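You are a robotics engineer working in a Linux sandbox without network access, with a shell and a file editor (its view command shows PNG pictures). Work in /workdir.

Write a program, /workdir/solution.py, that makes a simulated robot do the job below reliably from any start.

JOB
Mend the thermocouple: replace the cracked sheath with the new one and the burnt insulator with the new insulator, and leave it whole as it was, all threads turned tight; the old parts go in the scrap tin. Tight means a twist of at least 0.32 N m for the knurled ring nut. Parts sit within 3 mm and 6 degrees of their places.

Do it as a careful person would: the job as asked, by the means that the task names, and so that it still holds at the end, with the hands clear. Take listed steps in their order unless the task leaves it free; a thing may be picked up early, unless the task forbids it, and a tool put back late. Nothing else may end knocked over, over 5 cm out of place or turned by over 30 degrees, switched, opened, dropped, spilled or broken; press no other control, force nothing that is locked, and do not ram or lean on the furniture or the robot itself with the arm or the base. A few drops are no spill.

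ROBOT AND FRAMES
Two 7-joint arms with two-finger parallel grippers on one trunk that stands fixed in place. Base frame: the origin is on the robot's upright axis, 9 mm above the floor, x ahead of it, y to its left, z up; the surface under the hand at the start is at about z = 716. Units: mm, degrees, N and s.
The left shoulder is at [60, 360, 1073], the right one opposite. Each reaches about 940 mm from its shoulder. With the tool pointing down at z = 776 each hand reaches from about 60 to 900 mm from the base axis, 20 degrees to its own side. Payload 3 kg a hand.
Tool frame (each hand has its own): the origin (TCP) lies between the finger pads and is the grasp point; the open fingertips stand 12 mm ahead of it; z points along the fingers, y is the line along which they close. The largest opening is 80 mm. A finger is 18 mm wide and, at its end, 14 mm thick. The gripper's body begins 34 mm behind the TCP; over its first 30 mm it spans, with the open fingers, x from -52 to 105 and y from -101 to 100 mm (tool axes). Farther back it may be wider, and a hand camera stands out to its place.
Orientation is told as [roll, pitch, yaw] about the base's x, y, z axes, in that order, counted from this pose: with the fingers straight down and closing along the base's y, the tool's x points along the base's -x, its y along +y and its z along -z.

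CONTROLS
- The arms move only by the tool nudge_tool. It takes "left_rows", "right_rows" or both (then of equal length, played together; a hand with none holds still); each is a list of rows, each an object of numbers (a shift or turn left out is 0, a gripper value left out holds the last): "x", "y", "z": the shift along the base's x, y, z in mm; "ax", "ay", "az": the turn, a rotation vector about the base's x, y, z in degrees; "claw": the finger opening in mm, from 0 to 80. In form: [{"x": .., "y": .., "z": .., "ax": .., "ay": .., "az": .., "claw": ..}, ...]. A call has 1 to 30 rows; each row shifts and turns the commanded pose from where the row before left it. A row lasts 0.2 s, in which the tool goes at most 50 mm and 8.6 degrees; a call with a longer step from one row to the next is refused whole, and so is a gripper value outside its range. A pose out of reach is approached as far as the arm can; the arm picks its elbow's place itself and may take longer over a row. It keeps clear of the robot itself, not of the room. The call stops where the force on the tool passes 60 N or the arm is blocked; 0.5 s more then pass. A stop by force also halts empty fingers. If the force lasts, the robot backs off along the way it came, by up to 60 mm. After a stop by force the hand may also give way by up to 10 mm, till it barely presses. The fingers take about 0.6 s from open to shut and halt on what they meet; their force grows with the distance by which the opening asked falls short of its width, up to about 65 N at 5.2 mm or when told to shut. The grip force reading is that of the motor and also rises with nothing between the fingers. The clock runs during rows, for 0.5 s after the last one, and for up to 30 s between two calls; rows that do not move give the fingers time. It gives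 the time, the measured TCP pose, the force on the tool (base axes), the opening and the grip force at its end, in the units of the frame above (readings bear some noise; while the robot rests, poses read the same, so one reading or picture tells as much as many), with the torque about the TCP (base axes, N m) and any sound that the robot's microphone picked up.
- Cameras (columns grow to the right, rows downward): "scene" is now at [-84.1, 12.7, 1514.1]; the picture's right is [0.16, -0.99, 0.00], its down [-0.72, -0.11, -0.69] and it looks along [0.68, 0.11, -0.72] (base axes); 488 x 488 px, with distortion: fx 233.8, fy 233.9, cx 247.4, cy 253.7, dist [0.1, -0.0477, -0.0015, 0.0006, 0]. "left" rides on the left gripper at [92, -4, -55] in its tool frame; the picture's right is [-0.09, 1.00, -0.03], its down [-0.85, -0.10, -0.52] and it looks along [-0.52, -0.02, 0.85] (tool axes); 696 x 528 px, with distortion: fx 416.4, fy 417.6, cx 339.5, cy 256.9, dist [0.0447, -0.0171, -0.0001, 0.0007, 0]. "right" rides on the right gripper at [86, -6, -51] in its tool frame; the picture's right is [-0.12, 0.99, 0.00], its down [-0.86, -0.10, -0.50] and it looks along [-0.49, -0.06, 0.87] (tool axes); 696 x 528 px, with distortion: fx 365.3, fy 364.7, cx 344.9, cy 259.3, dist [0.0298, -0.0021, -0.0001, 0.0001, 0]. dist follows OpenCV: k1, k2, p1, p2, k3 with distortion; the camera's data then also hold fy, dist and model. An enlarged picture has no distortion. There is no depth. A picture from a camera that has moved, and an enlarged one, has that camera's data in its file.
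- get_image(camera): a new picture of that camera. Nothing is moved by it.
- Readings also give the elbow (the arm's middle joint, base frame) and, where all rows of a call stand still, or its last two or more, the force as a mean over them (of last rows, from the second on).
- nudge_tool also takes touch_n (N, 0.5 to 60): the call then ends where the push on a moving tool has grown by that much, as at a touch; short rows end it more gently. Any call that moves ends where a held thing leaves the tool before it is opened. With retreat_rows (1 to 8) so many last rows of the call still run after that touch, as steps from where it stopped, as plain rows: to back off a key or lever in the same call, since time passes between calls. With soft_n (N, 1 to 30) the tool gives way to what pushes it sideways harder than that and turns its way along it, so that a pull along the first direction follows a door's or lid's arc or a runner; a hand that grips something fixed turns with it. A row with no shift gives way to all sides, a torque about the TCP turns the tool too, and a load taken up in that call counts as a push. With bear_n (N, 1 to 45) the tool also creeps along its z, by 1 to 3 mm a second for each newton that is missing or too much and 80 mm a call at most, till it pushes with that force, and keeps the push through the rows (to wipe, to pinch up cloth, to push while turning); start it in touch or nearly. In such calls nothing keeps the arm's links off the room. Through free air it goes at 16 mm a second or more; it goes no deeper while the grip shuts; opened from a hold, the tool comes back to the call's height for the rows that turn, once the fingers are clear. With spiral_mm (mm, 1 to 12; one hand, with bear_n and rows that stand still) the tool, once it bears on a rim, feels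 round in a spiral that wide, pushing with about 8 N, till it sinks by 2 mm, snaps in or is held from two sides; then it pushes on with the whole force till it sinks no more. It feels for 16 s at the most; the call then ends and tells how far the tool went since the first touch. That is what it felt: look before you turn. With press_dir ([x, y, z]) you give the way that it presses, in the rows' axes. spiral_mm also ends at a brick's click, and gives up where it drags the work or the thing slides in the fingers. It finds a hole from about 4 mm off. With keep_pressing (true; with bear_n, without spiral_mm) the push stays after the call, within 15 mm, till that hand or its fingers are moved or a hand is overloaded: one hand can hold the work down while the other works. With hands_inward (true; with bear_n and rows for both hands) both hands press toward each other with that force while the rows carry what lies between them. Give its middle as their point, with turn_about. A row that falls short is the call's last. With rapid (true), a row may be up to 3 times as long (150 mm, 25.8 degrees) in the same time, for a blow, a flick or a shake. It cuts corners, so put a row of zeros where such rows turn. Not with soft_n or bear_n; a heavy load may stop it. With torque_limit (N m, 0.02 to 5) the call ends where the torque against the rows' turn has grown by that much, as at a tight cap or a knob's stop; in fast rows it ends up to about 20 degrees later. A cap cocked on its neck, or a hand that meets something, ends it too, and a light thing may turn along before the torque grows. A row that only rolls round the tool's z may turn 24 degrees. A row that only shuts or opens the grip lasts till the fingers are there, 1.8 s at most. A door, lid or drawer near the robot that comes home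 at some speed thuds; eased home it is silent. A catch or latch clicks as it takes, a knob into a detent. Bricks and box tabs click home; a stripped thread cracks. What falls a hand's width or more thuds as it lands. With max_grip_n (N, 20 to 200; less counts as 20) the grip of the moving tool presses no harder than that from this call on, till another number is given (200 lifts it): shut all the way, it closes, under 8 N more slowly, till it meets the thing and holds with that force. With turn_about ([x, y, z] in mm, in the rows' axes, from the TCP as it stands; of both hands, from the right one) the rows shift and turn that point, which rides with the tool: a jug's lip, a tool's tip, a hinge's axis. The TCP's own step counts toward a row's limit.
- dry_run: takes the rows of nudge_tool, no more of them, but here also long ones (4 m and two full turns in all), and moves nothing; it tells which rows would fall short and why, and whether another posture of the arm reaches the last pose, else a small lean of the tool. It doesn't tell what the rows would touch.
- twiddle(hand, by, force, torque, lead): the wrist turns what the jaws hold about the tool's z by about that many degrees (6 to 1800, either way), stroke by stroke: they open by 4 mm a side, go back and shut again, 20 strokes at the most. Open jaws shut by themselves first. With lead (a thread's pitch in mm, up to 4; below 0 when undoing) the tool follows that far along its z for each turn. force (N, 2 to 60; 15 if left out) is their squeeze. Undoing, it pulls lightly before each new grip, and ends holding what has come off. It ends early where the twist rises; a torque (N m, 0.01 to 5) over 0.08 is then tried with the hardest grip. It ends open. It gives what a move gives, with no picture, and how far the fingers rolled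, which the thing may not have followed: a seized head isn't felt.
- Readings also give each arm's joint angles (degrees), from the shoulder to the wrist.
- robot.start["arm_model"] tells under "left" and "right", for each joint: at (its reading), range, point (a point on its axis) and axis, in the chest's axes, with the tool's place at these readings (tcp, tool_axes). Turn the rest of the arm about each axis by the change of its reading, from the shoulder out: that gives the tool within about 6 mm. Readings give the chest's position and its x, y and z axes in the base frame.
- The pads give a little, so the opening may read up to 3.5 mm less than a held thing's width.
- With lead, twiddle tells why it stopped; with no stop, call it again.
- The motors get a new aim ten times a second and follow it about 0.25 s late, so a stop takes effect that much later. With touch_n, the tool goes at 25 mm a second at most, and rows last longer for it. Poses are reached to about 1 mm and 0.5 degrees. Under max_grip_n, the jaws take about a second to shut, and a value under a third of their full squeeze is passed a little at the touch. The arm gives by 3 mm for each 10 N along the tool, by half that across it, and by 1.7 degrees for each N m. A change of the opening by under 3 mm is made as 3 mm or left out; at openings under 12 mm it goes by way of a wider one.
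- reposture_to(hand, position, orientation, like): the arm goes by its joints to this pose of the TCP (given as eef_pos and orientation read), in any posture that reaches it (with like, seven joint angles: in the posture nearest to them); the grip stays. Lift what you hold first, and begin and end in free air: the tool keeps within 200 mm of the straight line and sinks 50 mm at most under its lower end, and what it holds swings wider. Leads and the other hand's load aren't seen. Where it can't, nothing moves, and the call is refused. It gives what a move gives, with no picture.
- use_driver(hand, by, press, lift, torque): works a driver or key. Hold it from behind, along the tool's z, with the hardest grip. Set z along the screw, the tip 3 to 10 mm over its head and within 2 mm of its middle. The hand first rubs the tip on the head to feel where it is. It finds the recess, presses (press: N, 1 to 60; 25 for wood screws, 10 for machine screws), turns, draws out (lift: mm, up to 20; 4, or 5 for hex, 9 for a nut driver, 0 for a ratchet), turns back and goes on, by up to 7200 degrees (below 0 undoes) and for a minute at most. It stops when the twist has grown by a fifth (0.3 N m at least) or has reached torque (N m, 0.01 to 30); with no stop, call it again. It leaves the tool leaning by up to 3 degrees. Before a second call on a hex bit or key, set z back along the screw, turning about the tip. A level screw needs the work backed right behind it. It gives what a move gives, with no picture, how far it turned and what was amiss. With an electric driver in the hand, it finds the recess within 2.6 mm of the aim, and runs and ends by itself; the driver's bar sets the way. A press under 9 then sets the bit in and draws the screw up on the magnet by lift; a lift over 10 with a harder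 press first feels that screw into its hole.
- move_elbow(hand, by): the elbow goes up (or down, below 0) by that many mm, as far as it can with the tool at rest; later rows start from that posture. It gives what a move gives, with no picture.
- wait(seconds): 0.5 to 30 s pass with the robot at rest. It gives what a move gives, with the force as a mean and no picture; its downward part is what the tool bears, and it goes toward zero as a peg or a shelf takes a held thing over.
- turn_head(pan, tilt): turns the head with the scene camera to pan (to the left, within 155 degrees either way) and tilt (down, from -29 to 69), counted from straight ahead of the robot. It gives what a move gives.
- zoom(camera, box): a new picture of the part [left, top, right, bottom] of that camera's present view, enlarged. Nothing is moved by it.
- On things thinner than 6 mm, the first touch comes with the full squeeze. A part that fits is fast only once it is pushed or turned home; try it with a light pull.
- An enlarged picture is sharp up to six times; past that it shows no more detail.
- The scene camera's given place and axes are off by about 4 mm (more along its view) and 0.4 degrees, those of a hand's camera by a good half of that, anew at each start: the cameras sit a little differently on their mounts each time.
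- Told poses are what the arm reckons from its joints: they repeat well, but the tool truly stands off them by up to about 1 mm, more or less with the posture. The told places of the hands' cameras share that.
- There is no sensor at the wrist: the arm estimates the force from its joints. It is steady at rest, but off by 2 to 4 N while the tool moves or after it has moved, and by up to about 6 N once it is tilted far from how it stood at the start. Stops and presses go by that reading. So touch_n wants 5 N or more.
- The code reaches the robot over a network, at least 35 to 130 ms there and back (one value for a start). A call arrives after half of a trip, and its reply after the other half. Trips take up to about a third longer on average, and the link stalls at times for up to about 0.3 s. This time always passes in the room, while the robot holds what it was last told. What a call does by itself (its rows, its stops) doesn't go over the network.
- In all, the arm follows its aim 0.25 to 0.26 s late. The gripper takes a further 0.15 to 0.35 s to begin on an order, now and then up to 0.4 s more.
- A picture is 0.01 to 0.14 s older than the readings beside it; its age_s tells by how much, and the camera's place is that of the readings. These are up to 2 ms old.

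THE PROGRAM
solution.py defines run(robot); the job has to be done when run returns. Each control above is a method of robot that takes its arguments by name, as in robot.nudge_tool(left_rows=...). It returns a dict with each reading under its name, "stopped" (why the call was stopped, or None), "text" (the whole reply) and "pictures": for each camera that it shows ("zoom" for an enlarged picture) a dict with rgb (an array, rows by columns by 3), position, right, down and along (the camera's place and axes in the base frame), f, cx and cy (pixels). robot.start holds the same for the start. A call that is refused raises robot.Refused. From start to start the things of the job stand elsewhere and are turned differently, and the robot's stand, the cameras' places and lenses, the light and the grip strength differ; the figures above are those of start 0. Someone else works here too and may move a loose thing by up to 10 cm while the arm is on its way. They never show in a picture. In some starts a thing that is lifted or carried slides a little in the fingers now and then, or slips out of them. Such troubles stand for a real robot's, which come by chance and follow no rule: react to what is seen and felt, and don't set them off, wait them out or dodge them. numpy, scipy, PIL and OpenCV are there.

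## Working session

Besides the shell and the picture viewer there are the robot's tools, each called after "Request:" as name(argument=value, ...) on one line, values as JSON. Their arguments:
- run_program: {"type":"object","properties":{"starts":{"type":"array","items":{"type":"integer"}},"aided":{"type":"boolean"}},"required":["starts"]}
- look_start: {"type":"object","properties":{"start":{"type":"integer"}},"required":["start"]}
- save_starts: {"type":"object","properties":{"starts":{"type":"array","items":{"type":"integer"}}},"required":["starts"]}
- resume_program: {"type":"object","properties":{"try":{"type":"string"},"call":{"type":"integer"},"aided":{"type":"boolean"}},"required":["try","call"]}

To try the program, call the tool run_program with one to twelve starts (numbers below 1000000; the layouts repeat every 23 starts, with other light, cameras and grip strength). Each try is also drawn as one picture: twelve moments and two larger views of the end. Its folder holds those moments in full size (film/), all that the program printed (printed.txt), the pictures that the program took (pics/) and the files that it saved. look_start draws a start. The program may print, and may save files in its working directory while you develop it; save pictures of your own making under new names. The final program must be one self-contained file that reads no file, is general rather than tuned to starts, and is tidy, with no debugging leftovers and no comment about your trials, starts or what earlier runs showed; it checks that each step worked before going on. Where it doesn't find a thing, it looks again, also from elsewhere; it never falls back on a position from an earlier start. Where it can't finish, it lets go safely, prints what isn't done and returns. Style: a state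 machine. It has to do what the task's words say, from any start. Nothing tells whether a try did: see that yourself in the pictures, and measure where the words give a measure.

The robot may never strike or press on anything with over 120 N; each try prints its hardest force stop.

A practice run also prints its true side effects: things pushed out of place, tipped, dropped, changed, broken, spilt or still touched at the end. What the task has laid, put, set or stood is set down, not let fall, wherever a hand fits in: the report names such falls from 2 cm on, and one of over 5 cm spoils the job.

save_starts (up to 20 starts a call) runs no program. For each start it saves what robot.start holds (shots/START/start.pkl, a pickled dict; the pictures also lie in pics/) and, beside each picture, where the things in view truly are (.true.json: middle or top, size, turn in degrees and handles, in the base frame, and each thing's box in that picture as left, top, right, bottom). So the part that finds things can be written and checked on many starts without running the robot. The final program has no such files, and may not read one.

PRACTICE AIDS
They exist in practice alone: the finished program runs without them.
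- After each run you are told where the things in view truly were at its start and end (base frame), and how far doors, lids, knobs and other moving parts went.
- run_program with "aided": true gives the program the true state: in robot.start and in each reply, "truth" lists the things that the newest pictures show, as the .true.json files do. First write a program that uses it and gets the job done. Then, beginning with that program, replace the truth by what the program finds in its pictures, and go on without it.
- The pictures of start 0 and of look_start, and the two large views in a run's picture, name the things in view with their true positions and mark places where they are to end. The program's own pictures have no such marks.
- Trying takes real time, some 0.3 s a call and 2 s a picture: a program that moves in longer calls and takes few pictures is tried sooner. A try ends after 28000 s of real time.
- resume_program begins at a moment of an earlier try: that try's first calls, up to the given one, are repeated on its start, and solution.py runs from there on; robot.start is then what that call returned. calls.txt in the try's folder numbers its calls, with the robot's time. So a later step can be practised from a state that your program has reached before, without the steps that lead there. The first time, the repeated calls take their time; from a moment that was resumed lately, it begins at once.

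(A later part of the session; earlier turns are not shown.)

Request:
run_program(starts=[12,13,14,15,16,17,18,19,20,21,22], aided=true)

```text
start 12: the program ran to its end; ended at 43 s after 34 calls; force stops 0; side effects: none; picture: runs/015_start12/film.png
truly, at the start (base frame, mm): insulator middle [824.0, 246.0, 755.0], turned -16.0 degrees; sheath middle [857.0, 77.0, 775.0], turned -177.0 degrees; knurled ring nut middle [763.0, -87.0, 788.0], turned -90.0 degrees; cracked sheath middle [763.0, -87.0, 833.0], turned -90.0 degrees; scrap tin top [798.0, -362.0, 733.0], turned -81.0 degrees; peg board middle [728.0, 270.0, 745.0], turned -50.0 degrees
truly, at the end (base frame, mm): insulator middle [824.0, 246.0, 755.0], turned -16.0 degrees; sheath middle [857.0, 77.0, 775.0], turned -177.0 degrees; knurled ring nut middle [763.0, -87.0, 788.0], turned -90.0 degrees; cracked sheath middle [763.0, -87.0, 833.0], turned -90.0 degrees; scrap tin top [798.0, -362.0, 733.0], turned -81.0 degrees; peg board middle [728.0, 270.0, 745.0], turned -50.0 degrees

start 13: the program ran to its end; ended at 36 s after 32 calls; force stops 0; side effects: none; picture: runs/015_start13/film.png
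truly, at the start (base frame, mm): insulator middle [751.0, 233.0, 740.0], turned 13.0 degrees; sheath middle [679.0, 360.0, 786.0], turned -172.0 degrees; knurled ring nut middle [791.0, 111.0, 785.0], turned -76.0 degrees; cracked sheath middle [791.0, 111.0, 829.0], turned -76.0 degrees; scrap tin top [834.0, -98.0, 732.0], turned -112.0 degrees
truly, at the end (base frame, mm): insulator middle [751.0, 233.0, 740.0], turned 13.0 degrees; sheath middle [679.0, 360.0, 786.0], turned -172.0 degrees; knurled ring nut middle [791.0, 111.0, 785.0], turned -76.0 degrees; cracked sheath middle [791.0, 111.0, 829.0], turned -76.0 degrees; scrap tin top [834.0, -98.0, 732.0], turned -112.0 degrees; peg board middle [732.0, 371.0, 743.0], turned -76.0 degrees; scrap tin middle [834.0, -98.0, 743.0], turned -112.0 degrees; leaflet middle [1115.0, 60.0, 857.0], turned -77.0 degrees

start 14: the program ran to its end; ended at 40 s after 34 calls; force stops 0; side effects: none; picture: runs/015_start14/film.png
truly, at the start (base frame, mm): insulator middle [625.0, 131.0, 727.0], turned 9.0 degrees; sheath middle [632.0, 272.0, 775.0], turned -162.0 degrees; knurled ring nut middle [755.0, -22.0, 774.0], turned -92.0 degrees; cracked sheath middle [755.0, -22.0, 820.0], turned -92.0 degrees; scrap tin top [693.0, -242.0, 720.0], turned -52.0 degrees; scrap tin middle [693.0, -242.0, 733.0], turned -52.0 degrees; peg board middle [709.0, 271.0, 731.0], turned -155.0 degrees
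truly, at the end (base frame, mm): insulator middle [625.0, 131.0, 727.0], turned 9.0 degrees; sheath middle [632.0, 272.0, 775.0], turned -162.0 degrees; knurled ring nut middle [755.0, -22.0, 774.0], turned -92.0 degrees; cracked sheath middle [755.0, -22.0, 820.0], turned -92.0 degrees; scrap tin top [693.0, -242.0, 720.0], turned -52.0 degrees; peg board middle [709.0, 271.0, 731.0], turned -155.0 degrees; leaflet middle [1010.0, 51.0, 854.0], turned -86.0 degrees; scrap tin middle [693.0, -242.0, 733.0], turned -52.0 degrees

start 15: the program ran to its end; ended at 48 s after 36 calls; force stops 0; side effects: none; picture: runs/015_start15/film.png
truly, at the start (base frame, mm): insulator middle [753.0, 154.0, 734.0], turned 11.0 degrees; sheath middle [687.0, 0.0, 768.0], turned 118.0 degrees; knurled ring nut middle [760.0, 36.0, 780.0], turned -83.0 degrees; cracked sheath middle [760.0, 36.0, 826.0], turned -83.0 degrees; scrap tin top [791.0, -254.0, 726.0], turned -110.0 degrees; peg board middle [675.0, 295.0, 737.0], turned -79.0 degrees
truly, at the end (base frame, mm): insulator middle [753.0, 154.0, 734.0], turned 11.0 degrees; sheath middle [687.0, 0.0, 768.0], turned 118.0 degrees; knurled ring nut middle [760.0, 36.0, 780.0], turned -83.0 degrees; cracked sheath middle [760.0, 36.0, 826.0], turned -83.0 degrees; scrap tin top [791.0, -254.0, 726.0], turned -110.0 degrees; peg board middle [675.0, 295.0, 737.0], turned -79.0 degrees; leaflet middle [1017.0, -72.0, 851.0], turned -97.0 degrees

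start 16: the program ran to its end; ended at 36 s after 32 calls; force stops 0; side effects: none; picture: runs/015_start16/film.png
truly, at the start (base frame, mm): insulator middle [536.0, 390.0, 739.0], turned 72.0 degrees; sheath middle [722.0, 239.0, 774.0], turned -153.0 degrees; knurled ring nut middle [735.0, 138.0, 787.0], turned -80.0 degrees; cracked sheath middle [735.0, 138.0, 832.0], turned -80.0 degrees; scrap tin top [698.0, -68.0, 731.0], turned -116.0 degrees; scrap tin middle [698.0, -68.0, 743.0], turned -116.0 degrees; peg board middle [654.0, 428.0, 743.0], turned -105.0 degrees
truly, at the end (base frame, mm): insulator middle [536.0, 390.0, 739.0], turned 72.0 degrees; sheath middle [722.0, 239.0, 774.0], turned -153.0 degrees; knurled ring nut middle [735.0, 138.0, 787.0], turned -80.0 degrees; cracked sheath middle [735.0, 138.0, 832.0], turned -80.0 degrees; scrap tin top [698.0, -68.0, 731.0], turned -116.0 degrees; peg board middle [654.0, 428.0, 743.0], turned -105.0 degrees

start 17: the program ran to its end; ended at 39 s after 32 calls; force stops 0; side effects: none; picture: runs/015_start17/film.png
truly, at the start (base frame, mm): insulator middle [685.0, 130.0, 732.0], turned 164.0 degrees; sheath middle [755.0, 247.0, 764.0], turned 31.0 degrees; knurled ring nut middle [791.0, 127.0, 776.0], turned -82.0 degrees; cracked sheath middle [791.0, 127.0, 820.0], turned -82.0 degrees; scrap tin top [761.0, -102.0, 724.0], turned -89.0 degrees; peg board middle [727.0, 414.0, 735.0], turned -52.0 degrees
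truly, at the end (base frame, mm): insulator middle [685.0, 130.0, 732.0], turned 164.0 degrees; sheath middle [755.0, 247.0, 764.0], turned 31.0 degrees; knurled ring nut middle [791.0, 127.0, 776.0], turned -82.0 degrees; cracked sheath middle [791.0, 127.0, 820.0], turned -82.0 degrees; scrap tin top [761.0, -102.0, 724.0], turned -89.0 degrees; scrap tin middle [761.0, -102.0, 735.0], turned -89.0 degrees; peg board middle [727.0, 414.0, 735.0], turned -52.0 degrees; leaflet middle [1059.0, 65.0, 847.0], turned -75.0 degrees

start 18: the program ran to its end; ended at 38 s after 32 calls; force stops 0; side effects: none; picture: runs/015_start18/film.png
truly, at the start (base frame, mm): insulator middle [700.0, 218.0, 737.0], turned -51.0 degrees; sheath middle [682.0, 82.0, 773.0], turned 67.0 degrees; knurled ring nut middle [754.0, 105.0, 787.0], turned -89.0 degrees; cracked sheath middle [754.0, 105.0, 834.0], turned -89.0 degrees; scrap tin top [754.0, -209.0, 729.0], turned -77.0 degrees
truly, at the end (base frame, mm): insulator middle [700.0, 218.0, 737.0], turned -51.0 degrees; sheath middle [682.0, 82.0, 773.0], turned 67.0 degrees; knurled ring nut middle [754.0, 105.0, 787.0], turned -89.0 degrees; cracked sheath middle [754.0, 105.0, 834.0], turned -89.0 degrees; scrap tin top [754.0, -209.0, 729.0], turned -77.0 degrees; peg board middle [664.0, 393.0, 742.0], turned -46.0 degrees; leaflet middle [1002.0, 230.0, 863.0], turned -93.0 degrees

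start 19: the program ran to its end; ended at 48 s after 36 calls; force stops 0; side effects: none; picture: runs/015_start19/film.png
truly, at the start (base frame, mm): insulator middle [848.0, -92.0, 732.0], turned -107.0 degrees; sheath middle [622.0, 147.0, 783.0], turned -10.0 degrees; knurled ring nut middle [770.0, -86.0, 782.0], turned -91.0 degrees; cracked sheath middle [770.0, -86.0, 826.0], turned -91.0 degrees; scrap tin top [785.0, -359.0, 729.0], turned -144.0 degrees; peg board middle [636.0, 103.0, 740.0], turned -104.0 degrees
truly, at the end (base frame, mm): insulator middle [848.0, -92.0, 732.0], turned -107.0 degrees; sheath middle [622.0, 147.0, 783.0], turned -10.0 degrees; knurled ring nut middle [770.0, -86.0, 782.0], turned -91.0 degrees; cracked sheath middle [770.0, -86.0, 826.0], turned -91.0 degrees; scrap tin top [785.0, -359.0, 729.0], turned -144.0 degrees; leaflet middle [1074.0, -109.0, 862.0], turned -93.0 degrees; scrap tin middle [785.0, -359.0, 741.0], turned -144.0 degrees; peg board middle [636.0, 103.0, 740.0], turned -104.0 degrees

start 20: the program ran to its end; ended at 33 s after 29 calls; force stops 0; side effects: none; picture: runs/015_start20/film.png
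truly, at the start (base frame, mm): insulator middle [828.0, 359.0, 748.0], turned 123.0 degrees; sheath middle [720.0, 35.0, 769.0], turned -60.0 degrees; knurled ring nut middle [805.0, 68.0, 781.0], turned -100.0 degrees; cracked sheath middle [805.0, 68.0, 826.0], turned -100.0 degrees; scrap tin top [731.0, -240.0, 727.0], turned -113.0 degrees; scrap tin middle [731.0, -240.0, 740.0], turned -113.0 degrees; peg board middle [779.0, 347.0, 739.0], turned -113.0 degrees
truly, at the end (base frame, mm): insulator middle [828.0, 359.0, 748.0], turned 123.0 degrees; sheath middle [720.0, 35.0, 769.0], turned -60.0 degrees; knurled ring nut middle [805.0, 68.0, 781.0], turned -100.0 degrees; cracked sheath middle [805.0, 68.0, 826.0], turned -100.0 degrees; scrap tin top [731.0, -240.0, 727.0], turned -113.0 degrees; peg board middle [779.0, 347.0, 739.0], turned -113.0 degrees; leaflet middle [1019.0, 10.0, 847.0], turned -97.0 degrees

start 21: the program ran to its end; ended at 41 s after 34 calls; force stops 0; side effects: none; picture: runs/015_start21/film.png
truly, at the start (base frame, mm): insulator middle [571.0, 205.0, 758.0], turned 74.0 degrees; sheath middle [629.0, 164.0, 790.0], turned 108.0 degrees; knurled ring nut middle [770.0, -33.0, 789.0], turned -87.0 degrees; cracked sheath middle [770.0, -33.0, 832.0], turned -87.0 degrees; scrap tin top [772.0, -237.0, 738.0], turned -78.0 degrees; scrap tin middle [772.0, -237.0, 749.0], turned -78.0 degrees; peg board middle [631.0, 171.0, 749.0], turned -80.0 degrees
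truly, at the end (base frame, mm): insulator middle [571.0, 205.0, 758.0], turned 74.0 degrees; sheath middle [629.0, 164.0, 790.0], turned 108.0 degrees; knurled ring nut middle [770.0, -33.0, 789.0], turned -87.0 degrees; cracked sheath middle [770.0, -33.0, 832.0], turned -87.0 degrees; scrap tin top [772.0, -237.0, 738.0], turned -78.0 degrees; peg board middle [631.0, 171.0, 749.0], turned -80.0 degrees; leaflet middle [966.0, 19.0, 871.0], turned -88.0 degrees

start 22: the program ran to its end; ended at 42 s after 34 calls; force stops 0; side effects: none; picture: runs/015_start22/film.png
truly, at the start (base frame, mm): insulator middle [628.0, 186.0, 729.0], turned 84.0 degrees; sheath middle [816.0, 96.0, 762.0], turned -11.0 degrees; knurled ring nut middle [757.0, -57.0, 775.0], turned -88.0 degrees; cracked sheath middle [757.0, -57.0, 819.0], turned -88.0 degrees; scrap tin top [661.0, -276.0, 722.0], turned -67.0 degrees; peg board middle [736.0, 163.0, 733.0], turned -124.0 degrees; scrap tin middle [661.0, -276.0, 735.0], turned -67.0 degrees
truly, at the end (base frame, mm): insulator middle [628.0, 186.0, 729.0], turned 84.0 degrees; sheath middle [816.0, 96.0, 762.0], turned -11.0 degrees; knurled ring nut middle [757.0, -57.0, 775.0], turned -88.0 degrees; cracked sheath middle [757.0, -57.0, 819.0], turned -88.0 degrees; scrap tin top [661.0, -276.0, 722.0], turned -67.0 degrees; peg board middle [736.0, 163.0, 733.0], turned -124.0 degrees
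```

```bash
cd /workdir && ls -la . src dev && cat build.py
```

```text
.:
total 104
drwxr-xr-x  9 agent agent  4096 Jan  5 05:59 .
drwxr-xr-x 22 root  root   4096 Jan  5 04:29 ..
-rw-r--r--  1 agent agent  5659 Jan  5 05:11 base.py
-rw-r--r--  1 agent agent   185 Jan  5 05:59 build.py
drwxr-xr-x  2 agent agent  4096 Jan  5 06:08 dev
-rw-r--r--  1 agent agent   695 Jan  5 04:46 g.py
-rw-r--r--  1 agent agent   982 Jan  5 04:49 k2.py
-rw-r--r--  1 agent agent  2347 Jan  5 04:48 kin.py
-rw-r--r--  1 agent agent  1728 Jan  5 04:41 lib0.py
-rw-r--r--  1 agent agent  2361 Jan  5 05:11 lib1.py
-rw-r--r--  1 agent agent   584 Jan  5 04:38 mont.py
drwxr-xr-x  2 agent agent  4096 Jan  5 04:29 pics
drwxr-xr-x 35 agent agent  4096 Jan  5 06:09 runs
drwxr-xr-x 45 agent agent  4096 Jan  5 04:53 shots
-rw-r--r--  1 agent agent 19653 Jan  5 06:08 solution.py
drwxr-xr-x  2 agent agent  4096 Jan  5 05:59 src
drwxr-xr-x  3 agent agent  4096 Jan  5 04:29 start0
-rw-r--r--  1 agent agent   668 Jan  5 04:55 tab.py
-rw-r--r--  1 agent agent   649 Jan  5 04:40 tile.py
drwxr-xr-x  2 agent agent  4096 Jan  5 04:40 v

dev:
total 16
drwxr-xr-x 2 agent agent 4096 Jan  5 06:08 .
drwxr-xr-x 9 agent agent 4096 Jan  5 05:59 ..
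-rw-r--r-- 1 agent agent 1923 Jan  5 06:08 collect.py
-rw-r--r-- 1 agent agent  950 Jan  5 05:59 rec.py

src:
total 32
drwxr-xr-x 2 agent agent 4096 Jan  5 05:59 .
drwxr-xr-x 9 agent agent 4096 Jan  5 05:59 ..
-rw-r--r-- 1 agent agent 2424 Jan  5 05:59 1_geometry.py
-rw-r--r-- 1 agent agent 8914 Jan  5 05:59 2_arm.py
-rw-r--r-- 1 agent agent 5442 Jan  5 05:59 3_camera.py
import sys,glob
s=''.join(open(f).read() for f in sorted(glob.glob('src/*.py')))
for d in sys.argv[1:]: s+=open(f'dev/{d}.py').read()
open('solution.py','w').write(s.rstrip('\n')+'\n')
```

```bash
cd /workdir && cat src/1_geometry.py src/2_arm.py src/3_camera.py
```

```text
"""Mends a thermocouple: new sheath, new insulator, old parts into the scrap tin.

The job is a state machine (class Job, at the end). Before it come its tools: the arms'
kinematics and motion, the cameras, an outline fitter for turned parts, a survey of the
bench, and a planner that chooses hand and grip for each move of a part.

Lengths are in mm, angles in degrees, places in the base frame. A hand's pose is the middle
of its pads, a heading and a lean: the fingers lean from straight down toward the heading,
and the hand's camera is on the side that the heading points to.
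"""
import itertools
from dataclasses import dataclass, replace
from enum import Enum, auto

import cv2
import numpy as np
from scipy.spatial.transform import Rotation

UP = np.array([0.0, 0.0, 1.0])
SIDES = ("left", "right")


class Setback(Exception):
    """A step did not work out; the job takes stock and tries again."""


# ----------------------------------------------------------------------------- geometry

def unit(v):
    return v / np.maximum(np.linalg.norm(v, axis=-1, keepdims=True), 1e-9)


def wrap(angle):
    return (angle + 180.0) % 360.0 - 180.0


def bearing(v):
    return float(np.degrees(np.arctan2(v[1], v[0])))


def level(heading):
    """The level unit vector(s) at a heading."""
    a = np.radians(heading)
    return np.stack([np.cos(a), np.sin(a), np.zeros_like(a)], axis=-1)


def at_height(point, z):
    return np.array([point[0], point[1], z], float)


def turn(rotation_vector):
    return Rotation.from_rotvec(rotation_vector, degrees=True).as_matrix()


def turn_between(start, end):
    return Rotation.from_matrix(end @ np.swapaxes(start, -1, -2)).as_rotvec(degrees=True)


def attitude(heading, lean):
    """The tool's axes (as columns) at a heading and a lean; the jaws always close level."""
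    heading, lean = np.broadcast_arrays(np.asarray(heading, float), np.radians(lean))
    ahead, sin, cos = level(heading), np.sin(lean)[..., None], np.cos(lean)[..., None]
    x, z = cos * ahead + sin * UP, sin * ahead - cos * UP
    return np.stack([x, np.cross(z, x), z], axis=-1)


def box_surface(low, high, step):
    """Points that cover the faces of a box."""
    ticks = [np.linspace(a, b, int(np.ceil((b - a) / step)) + 1) for a, b in zip(low, high)]
    grid = np.stack(np.meshgrid(*ticks), axis=-1).reshape(-1, 3)
    return grid[(np.isclose(grid, low) | np.isclose(grid, high)).any(axis=1)]


# ----------------------------------------------------------------------------- arms

PAD_AHEAD = 3.5  # from the TCP to the middle of the pads
TOOL_DOWN = np.diag([-1.0, 1.0, -1.0])

# The hand as boxes in tool axes, from the middle of the pads. A finger's y counts from its pad.
FINGER_BOXES = [((-9, 0, -9), (9, 14, 7.5)), ((-10, 8, -18), (10, 20, -9)),
                ((-11, 11, -38), (11, 26, -18))]
HAND_BOXES = [((-18, -101, -104), (18, 101, -38.5)), ((-52, -20, -86), (-29, 20, -49.5)),
              ((-44, -88, -170), (44, 88, -115))]
CAMERA_OUTLINE = [(32, -94), (80, -72), (77, -65.5), (97, -52.5), (112, -72.5), (92, -85.5)]


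def hand_points(gap):
    """Points on the hand's skin, in tool axes."""
    finger = np.vstack([box_surface(*box, 5) for box in FINGER_BOXES]) + [0, gap / 2, 0]
    body = [box_surface(*box, step) for box, step in zip(HAND_BOXES, (8.5, 7, 18))]
    rim = np.vstack([np.linspace(a, b, 6) for a, b in zip(CAMERA_OUTLINE, CAMERA_OUTLINE[1:])])
    camera = [np.insert(rim, 1, y, axis=1) for y in np.linspace(-13, 13, 5)]
    return np.vstack([finger, finger * [1, -1, 1], *body, *camera]).astype(np.float32)


class Chain:
    """An arm's kinematics, for many postures (rows of joint angles) at once."""

    def __init__(self, start, side):
        model, chest = start["arm_model"][side], np.array(start["chest position"])
        self.rest = np.array(model["at"])
        self.low, self.high = np.array(model["range"]).T
        self.points = np.array(model["point"]) + chest
        self.axes = unit(np.array(model["axis"]))
        self.tool = np.array(model["tool_axes"]).T
        self.pad = np.array(model["tcp"]) + chest + PAD_AHEAD * self.tool[:, 2]
        self.shoulder = self.points[0]
        self.inward = -1.0 if side == "left" else 1.0

    def forward(self, q):
        """The pads' place, the tool's axes, and each joint's point and axis."""
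        rot, shift = np.tile(np.eye(3), (len(q), 1, 1)), np.zeros((len(q), 3))
        points, axes = [], []
        for point, axis, angle in zip(self.points, self.axes, np.radians(q - self.rest).T):
            points.append(rot @ point + shift)
            axes.append(rot @ axis)
            k, angle = np.cross(np.eye(3), axis), angle[:, None, None]
            rot = rot @ (np.eye(3) + np.sin(angle) * k + (1 - np.cos(angle)) * (k @ k))
            shift = points[-1] - rot @ point
        return rot @ self.pad + shift, rot @ self.tool, np.stack(points, 1), np.stack(axes, 1)

    def solve(self, pad, tool, q, steps=5):
        """The postures near q that reach the poses, and which of them really do."""
        for step in range(steps + 1):
            at, axes_now, points, axes = self.forward(q)
            error = np.hstack([(pad - at) / 300, np.radians(turn_between(axes_now, tool))])
            reached = np.linalg.norm(error, axis=1) < 3e-3
            if step == steps or reached.all():
                return q, reached
            jt = np.concatenate([np.cross(axes, at[:, None] - points) / 300, axes], axis=2)
            normal = np.swapaxes(jt, 1, 2) @ jt + 1e-3 * np.eye(6)
            change = np.degrees(jt @ np.linalg.solve(normal, error[..., None]))[..., 0]
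            change *= 25 / np.maximum(np.abs(change).max(axis=1, keepdims=True), 25)
            q = np.clip(q + change, self.low + 3, self.high - 3)

    def strain(self, q):
        """How awkward postures are: near a joint's end, stretched, or with a straight wrist."""
        room = np.minimum(q - self.low, self.high - q)
        return ((np.maximum(25 - room, 0) / 12) ** 2).sum(axis=1) + (q[:, 2] / 60) ** 2 \
            + (np.maximum(55 - q[:, 3], 0) / 14) ** 2 + np.maximum(15 - q[:, 5], 0) / 15

    def postures(self, pad, tool):
        """The easiest elbow-up posture for each pose, and its strain (inf: out of reach)."""
        wrists = list(itertools.product((0, 90, -90), (-160, -70, 20, 100)))
        seeds = np.tile([[0.0, 50, 0, 90, a, 35, b] for a, b in wrists], (len(pad), 1))
        pad, tool = np.repeat(pad, len(wrists), axis=0), np.repeat(tool, len(wrists), axis=0)
        out = pad - self.shoulder
        seeds[:, 0] = np.degrees(np.arctan2(out[:, 1], out[:, 0])) * self.axes[0, 2]
        q, reached = self.solve(pad, tool, seeds, steps=14)
        strain = np.where(reached, self.strain(q), np.inf).reshape(-1, len(wrists))
        best = strain.argmin(axis=1)
        return q[np.arange(len(best)) * len(wrists) + best], strain.min(axis=1)

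    def wrist_balls(self, q):
        """The middles of balls of 60 mm radius that hold the forearm and the wrist."""
        pad, tool, points, axes = self.forward(q)
        elbow, wrist, bulge = points[:, 3], points[:, 4], 70 * self.inward * axes[:, 5]
        forearm = 0.75 * wrist + 0.25 * elbow
        return np.stack([pad - 210 * tool[..., 2], wrist, wrist + bulge, forearm + bulge], axis=1)


class Hand:
    """Moves one hand, and keeps track of the pose that it was last told."""

    def __init__(self, robot, side):
        self.robot, self.side = robot, side
        self.reply = robot.start
        self.chain = Chain(robot.start, side)
        self.camera = Camera(self, robot.start["pictures"][side])
        self.aim = self.pose()
        self.aim_is_sure = True

    def read(self, name):
        return np.array(self.reply[f"{self.side}_{name}"], float)

    def pose(self):
        """The measured place of the pads, and the tool's axes."""
        tool = Rotation.from_euler("xyz", self.read("orientation"), degrees=True).as_matrix()
        tool = tool @ TOOL_DOWN
        return self.read("eef_pos") + PAD_AHEAD * tool[:, 2], tool

    def gap(self):
        return float(self.read("finger_gap"))

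    def rows_through(self, poses, step=45.0, swing=8.0):
        """Rows from the aim through the poses, in tenths as the robot takes them."""
        rows = []
        for pad, tool in poses:
            at, axes = self.aim
            count = int(np.ceil(max(np.linalg.norm(pad - at) / step,
                                    np.linalg.norm(turn_between(axes, tool)) / swing, 1)))
            for left in range(count, 0, -1):
                shift = np.round((pad - at) / left, 1)
                spin = np.round(turn_between(axes, tool) / left, 1)
                at, axes = at + shift, turn(spin) @ axes
                rows.append(dict(zip(("x", "y", "z", "ax", "ay", "az"),
                                     map(float, (*shift, *spin)))))
            self.aim = at, axes
        return rows

    def play(self, rows, **options):
        """Plays rows. Returns why they were stopped, or None."""
        for first in range(0, len(rows), 30):
            self.reply = self.robot.nudge_tool(**{f"{self.side}_rows": rows[first:first + 30]},
                                               **options)
            if self.reply["stopped"]:
                self.aim, self.aim_is_sure = self.pose(), False
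                break
        return self.reply["stopped"]

    def travel(self, poses, gap=None, step=45.0):
        """Goes through free air and comes to rest."""
        rows = self.rows_through(poses, step) + [{}]
        if gap is not None:
            rows[0]["claw"] = float(gap)
        stopped = self.play(rows)
        if stopped:
            raise Setback(f"the {self.side} hand was {stopped}")
        (at, axes), (pad, tool) = self.pose(), self.aim
        miss = np.linalg.norm(at - pad)
        if not self.aim_is_sure or miss > 1.5 or np.linalg.norm(turn_between(axes, tool)) > 1:
            self.aim, self.aim_is_sure = (at, axes), True
        if miss > 12:
            raise Setback(f"the {self.side} hand fell {miss:.0f} mm short")

    def feel(self, pad, force, step=5.0, tool=None):
        """Goes to a place unless it touches something first. True if it got there."""
        pose = pad, self.aim[1] if tool is None else tool
        return not self.play(self.rows_through([pose], step), touch_n=force)

    def rise_to(self, z, gap=None):
        pad, tool = self.aim
        if pad[2] < z - 1:
            self.travel([(at_height(pad, z), tool)], gap)

    def set_gap(self, gap):
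        self.play([{"claw": float(gap)}])
        return self.gap()

    def rest(self, seconds=0.5):
        self.reply = self.robot.wait(seconds=seconds)

    def reposture(self, pad, tool, q):
        """Goes by the joints to a pose in free air, in the posture q."""
        angles = Rotation.from_matrix(tool @ TOOL_DOWN).as_euler("xyz", degrees=True)
        self.reply = self.robot.reposture_to(
            hand=self.side, position=(pad - PAD_AHEAD * tool[:, 2]).tolist(),
            orientation=angles.tolist(), like=q.tolist())
        self.aim, self.aim_is_sure = (pad, tool), True
        if self.reply["stopped"] or np.linalg.norm(self.pose()[0] - pad) > 12:
            self.aim, self.aim_is_sure = self.pose(), False
            raise Setback(f"the {self.side} arm did not reach its posture")


# ----------------------------------------------------------------------------- cameras

class Camera:
    """A hand's camera. Its slip (shift and turn in tool axes) corrects the told mounting."""

    def __init__(self, hand, picture):
        pad, tool = hand.pose()
        self.hand = hand
        self.place = tool.T @ (picture["position"] - pad)
        self.axes = tool.T @ np.column_stack([picture[k] for k in ("right", "down", "along")])
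        self.f, self.centre = picture["f"], np.array([picture["cx"], picture["cy"]])
        self.size = np.array(picture["rgb"].shape[1::-1])
        self.slip = np.zeros(6)

    def look(self):
        side = self.hand.side
        return View(self.hand.robot.get_image(camera=side)["pictures"][side], self)

    def look_at(self, point, span):
        """An enlarged view that spans so many mm round a point."""
        pad, tool = self.hand.pose()
        ray = self.axes.T @ (tool.T @ (point - pad) - self.place)
        zoom = np.clip(self.size[1] * ray[2] / (self.f * span), 1.0, 6.0)
        half = self.size / (2 * zoom)
        middle = np.clip(self.centre + self.f * ray[:2] / ray[2], half, self.size - half)
        box = [int(round(v)) for v in (*(middle - half), *(middle + half))]
        return View(self.hand.robot.zoom(camera=self.hand.side, box=box)["pictures"]["zoom"], self)

    def standpoint(self, point, tool, distance):
        """Where the pads are when the camera has a point in full view at that distance."""
        sight = unit(self.axes @ [0.0, -0.1, 1.0])
        return point - tool @ (self.place + distance * sight)


class View:
    """A picture without distortion, and the pose that it was taken from."""

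    def __init__(self, picture, camera):
        self.camera = camera
        self.pad, self.tool = camera.hand.pose()
        self.gap = camera.hand.gap()
        self.told_place = np.array(picture["position"], float)
        self.told_axes = np.column_stack([picture[k] for k in ("right", "down", "along")])
        self.f, self.centre = picture["f"], np.array([picture["cx"], picture["cy"]])
        self.rgb = np.ascontiguousarray(picture["rgb"])
        if picture.get("dist") is not None:
            ideal = np.array([[self.f, 0, picture["cx"]], [0, self.f, picture["cy"]], [0, 0, 1]])
            real = ideal.copy()
            real[1, 1] = picture["fy"]
            self.rgb = cv2.undistort(self.rgb, real, np.array(picture["dist"], float), None, ideal)
        self.tone = np.log(self.rgb.astype(np.float32) + 20)
        self.open = self._past_fingers()
        self._blurred, self._grain = {}, {}

    def place(self):
        return self.told_place + self.tool @ self.camera.slip[:3]

    def axes(self):
        return turn(self.tool @ self.camera.slip[3:]) @ self.told_axes

    def project(self, points):
        local = (points - self.place()) @ self.axes()
        return self.centre + self.f * local[..., :2] / np.maximum(local[..., 2:], 1.0)

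    def rays(self, pixels):
        flat = (pixels - self.centre) / self.f
        return unit(np.concatenate([flat, np.ones_like(flat[..., :1])], axis=-1) @ self.axes().T)

    def pixels_per_mm(self, point):
        return self.f / max((point - self.place()) @ self.told_axes[:, 2], 1.0)

    def _past_fingers(self):
        """1 where the picture shows the room, 0 at its border and on the hand's own fingers."""
        mask = np.zeros(self.rgb.shape[:2], np.uint8)
        mask[self.rgb.max(axis=2) > 0] = 1
        mask = cv2.erode(cv2.morphologyEx(mask, cv2.MORPH_CLOSE, np.ones((3, 3))), np.ones((7, 7)),
                         borderValue=0)
        for (low, high), sign in itertools.product(FINGER_BOXES, (1, -1)):
            corners = box_surface(np.subtract(low, 2), np.add(high, 2), 99) + [0, self.gap / 2, 0]
            pixels = self.project(self.pad + (corners * [1, sign, 1]) @ self.tool.T)
            cv2.fillConvexPoly(mask, cv2.convexHull(pixels.astype(np.int32)), 0)
        return mask

    def blurred(self, sigma):
        sigma = round(max(sigma, 0.7), 1)
        if sigma not in self._blurred:
            self._blurred[sigma] = cv2.GaussianBlur(self.tone, (0, 0), sigma)
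        return self._blurred[sigma]

    def grain(self, sigma):
        """For each pixel, the direction of the edge there (as a doubled angle) and how clear."""
        sigma = round(max(sigma, 0.7), 1)
        if sigma not in self._grain:
            self._grain[sigma] = edge_grain(self.blurred(sigma), sigma) * self.open[..., None]
        return self._grain[sigma]

    def sees(self, pixels):
        return pick(self.open, pixels) > 0


def edge_grain(blurred, sigma):
    gx, gy = (cv2.Sobel(blurred, cv2.CV_32F, *d, scale=sigma / 8) for d in ((1, 0), (0, 1)))
    xx, yy, xy = ((a * b).sum(axis=2) for a, b in ((gx, gx), (gy, gy), (gx, gy)))
    return np.dstack([xx - yy, 2 * xy]) / (xx + yy + 0.05 ** 2)[..., None]


def pick(image, pixels):
    """The image's values at the nearest pixels; outside it, those of its border."""
    column = np.clip(pixels[..., 0] + 0.5, 0, image.shape[1] - 1).astype(np.int32)
    row = np.clip(pixels[..., 1] + 0.5, 0, image.shape[0] - 1).astype(np.int32)
    return image[row, column]


def sample(image, pixels):
    """The image's values between its pixels, for a two-dimensional array of places."""
    return cv2.remap(image, pixels.astype(np.float32), None, cv2.INTER_LINEAR,
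                     borderMode=cv2.BORDER_REPLICATE)
```

```bash
cd /workdir && cat dev/rec.py dev/collect.py tile.py tab.py; ls runs; ls runs/014_start0 runs/014_start0/pics
```

```text
# ---- development only
import pickle, time, traceback, zlib
class Rec:
    """Records every reply (pictures as PNG) so that a try can be replayed offline."""
    def __init__(s, robot):
        s._r = robot; s.Refused = robot.Refused; s.start = robot.start; s.n = 0
        s.f = open('rec.pkl', 'wb'); s._put('start', {}, robot.start); s.last = robot.start
    def _put(s, name, kw, r):
        if isinstance(r, dict):
            r = dict(r); r['pictures'] = {c: {**p, 'rgb': cv2.imencode('.jpg', p['rgb'][..., ::-1], [1, 97, 7, 0x111111])[1]} for c, p in r.get('pictures', {}).items()}
        pickle.dump((name, kw, r), s.f); s.f.flush()
    def __getattr__(s, name):
        def call(**kw):
            try: r = getattr(s._r, name)(**kw)
            except s.Refused as e:
                s._put(name, kw, str(e)); print('REFUSED', name, e); raise
            s.n += 1; s._put(name, kw, r); s.last = r
            return r
        return call
def run(robot):
    import sys; sys.stdout = open("log.txt", "w", buffering=1); robot = Rec(robot)
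    H = {s: Hand(robot, s) for s in SIDES}
    T = {}
    def note():
        for t in robot.last['truth']:
            if 'centre' in t: T[t['name']] = t
    def go(h, pad, tool):
        q, st = h.chain.postures(pad[None], tool[None])
        if not np.isfinite(st[0]): print('unreachable'); return False
        try: h.reposture(pad, tool, q[0])
        except robot.Refused: return False
        h.play([{}]); print(h.side, np.round(q[0]), np.round(h.read('joint angles')), st.round(1)); return True
    note()
    for yl, yr in ((480, -80), (280, -280), (80, -480)):
        for s, y in ((('left', yl), ('right', yr)) if yl == 480 else (('right', yr), ('left', yl))):
            H[s].travel([(np.array([570., y, 1110]), attitude(180, 5))]); H[s].camera.look(); note()
    N = np.array(T['knurled ring nut']['centre'])
    H['left'].travel([(np.array([480., 420, 1110]), attitude(180, 0))])
    H['right'].travel([(np.array([480., -420, 1110]), attitude(180, 0))])
    h = H['left' if N[1] > 0 else 'right']; sg = 1 if N[1] > 0 else -1
    rad = bearing(N - h.chain.shoulder)
    for dh, lean, dist in ((180 - 25 * sg, -15, 300), (180 + 45 * sg, -10, 290), (80 * sg, 5, 270), (45 * sg, 50, 250)):
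        tool = attitude(rad + dh, lean); pad = h.camera.standpoint(N + 20 * UP, tool, dist); print(pad.round())
        if go(h, pad, tool): h.camera.look_at(N + 20 * UP, 170)
    for name in ('sheath', 'insulator'):
        P = np.array(T[name]['centre'])
        h2 = H['left' if P[1] > 0 else 'right']; sg = 1 if P[1] > 0 else -1
        if h2 is not h: go(h, np.array([480., -420 * sg, 1110]), attitude(180, 0)); h = h2
        rad = bearing(P - h.chain.shoulder)
        tool = attitude(rad + 180, -15); pad = at_height(P, N[2] + 130)
        if go(h, pad, tool): h.camera.look_at(P, 140 if name == 'sheath' else 70)
import sys,cv2,numpy as np
# tile.py out cols scale files...   (hand pictures are turned upright)
out,cols,sc=sys.argv[1],int(sys.argv[2]),float(sys.argv[3])
ims=[]
for f in sys.argv[4:]:
    im=cv2.imread(f)
    if im.shape[1]==696: im=im[::-1,::-1]
    im=cv2.resize(im,None,fx=sc,fy=sc,interpolation=cv2.INTER_AREA)
    cv2.putText(im,f.split('/')[-1][:-4],(3,14),0,0.45,(0,255,255),1)
    ims.append(im)
H=max(i.shape[0] for i in ims);W=max(i.shape[1] for i in ims)
rows=(len(ims)+cols-1)//cols
o=np.zeros((rows*H,cols*W,3),np.uint8)
for k,i in enumerate(ims): o[k//cols*H:k//cols*H+i.shape[0],k%cols*W:k%cols*W+i.shape[1]]=i
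cv2.imwrite(out,o)
import json,glob,pickle
import sys
for s in range(int(sys.argv[1]),int(sys.argv[2])):
    th={}
    for c in ('scene','left','right'):
        for t in json.load(open(f'shots/{s}/pics/000_{c}.true.json'))['things']:
            if 'centre' in t: th[t['name']]=t
    d=pickle.load(open(f'shots/{s}/start.pkl','rb'))
    print('==',s,d['left_eef_pos'],d['right_eef_pos'],[round(d['pictures'][c]['f']) for c in ('scene','left','right')],[d['pictures'][c]['rgb'].shape[:2] for c in ('scene','left','right')])
    for n,t in th.items(): print('   %-17s'%n,[int(x) for x in t['centre']],[int(x) for x in t['size']],int(t['yaw']),t['tilt'],[int(x) for x in t['foot_top_z']])
002_start1
004_start0
005_start0
007_start0
008_start0
009_start0
010_start0
011_start0
012_start0
013_start0
014_start0
014_start1
014_start10
014_start11
014_start2
014_start3
014_start4
014_start5
014_start6
014_start7
014_start8
014_start9
015_start12
015_start13
015_start14
015_start15
015_start16
015_start17
015_start18
015_start19
015_start20
015_start21
015_start22
runs/014_start0:
calls.txt
film
film.png
pics
printed.txt
rec.pkl
solution.py

runs/014_start0/pics:
000_left.json
000_left.png
000_right.json
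000_right.png
000_scene.json
000_scene.png
002_left.json
002_left.png
004_right.json
004_right.png
007_right.json
007_right.png
009_left.json
009_left.png
011_right.json
011_right.png
014_left.json
014_left.png
020_zoom.json
020_zoom.png
024_zoom.json
024_zoom.png
028_zoom.json
028_zoom.png
031_zoom.json
031_zoom.png
035_zoom.json
035_zoom.png
038_zoom.json
038_zoom.png
```

```bash
cd /workdir && python tile.py v/t.jpg 3 0.85 runs/014_start0/pics/0{02,09,14}_left.png runs/014_start0/pics/0{04,07,11}_right.png && python tile.py v/t2.jpg 3 0.85 runs/014_start0/pics/*zoom.png
```

```text
(no output)
```

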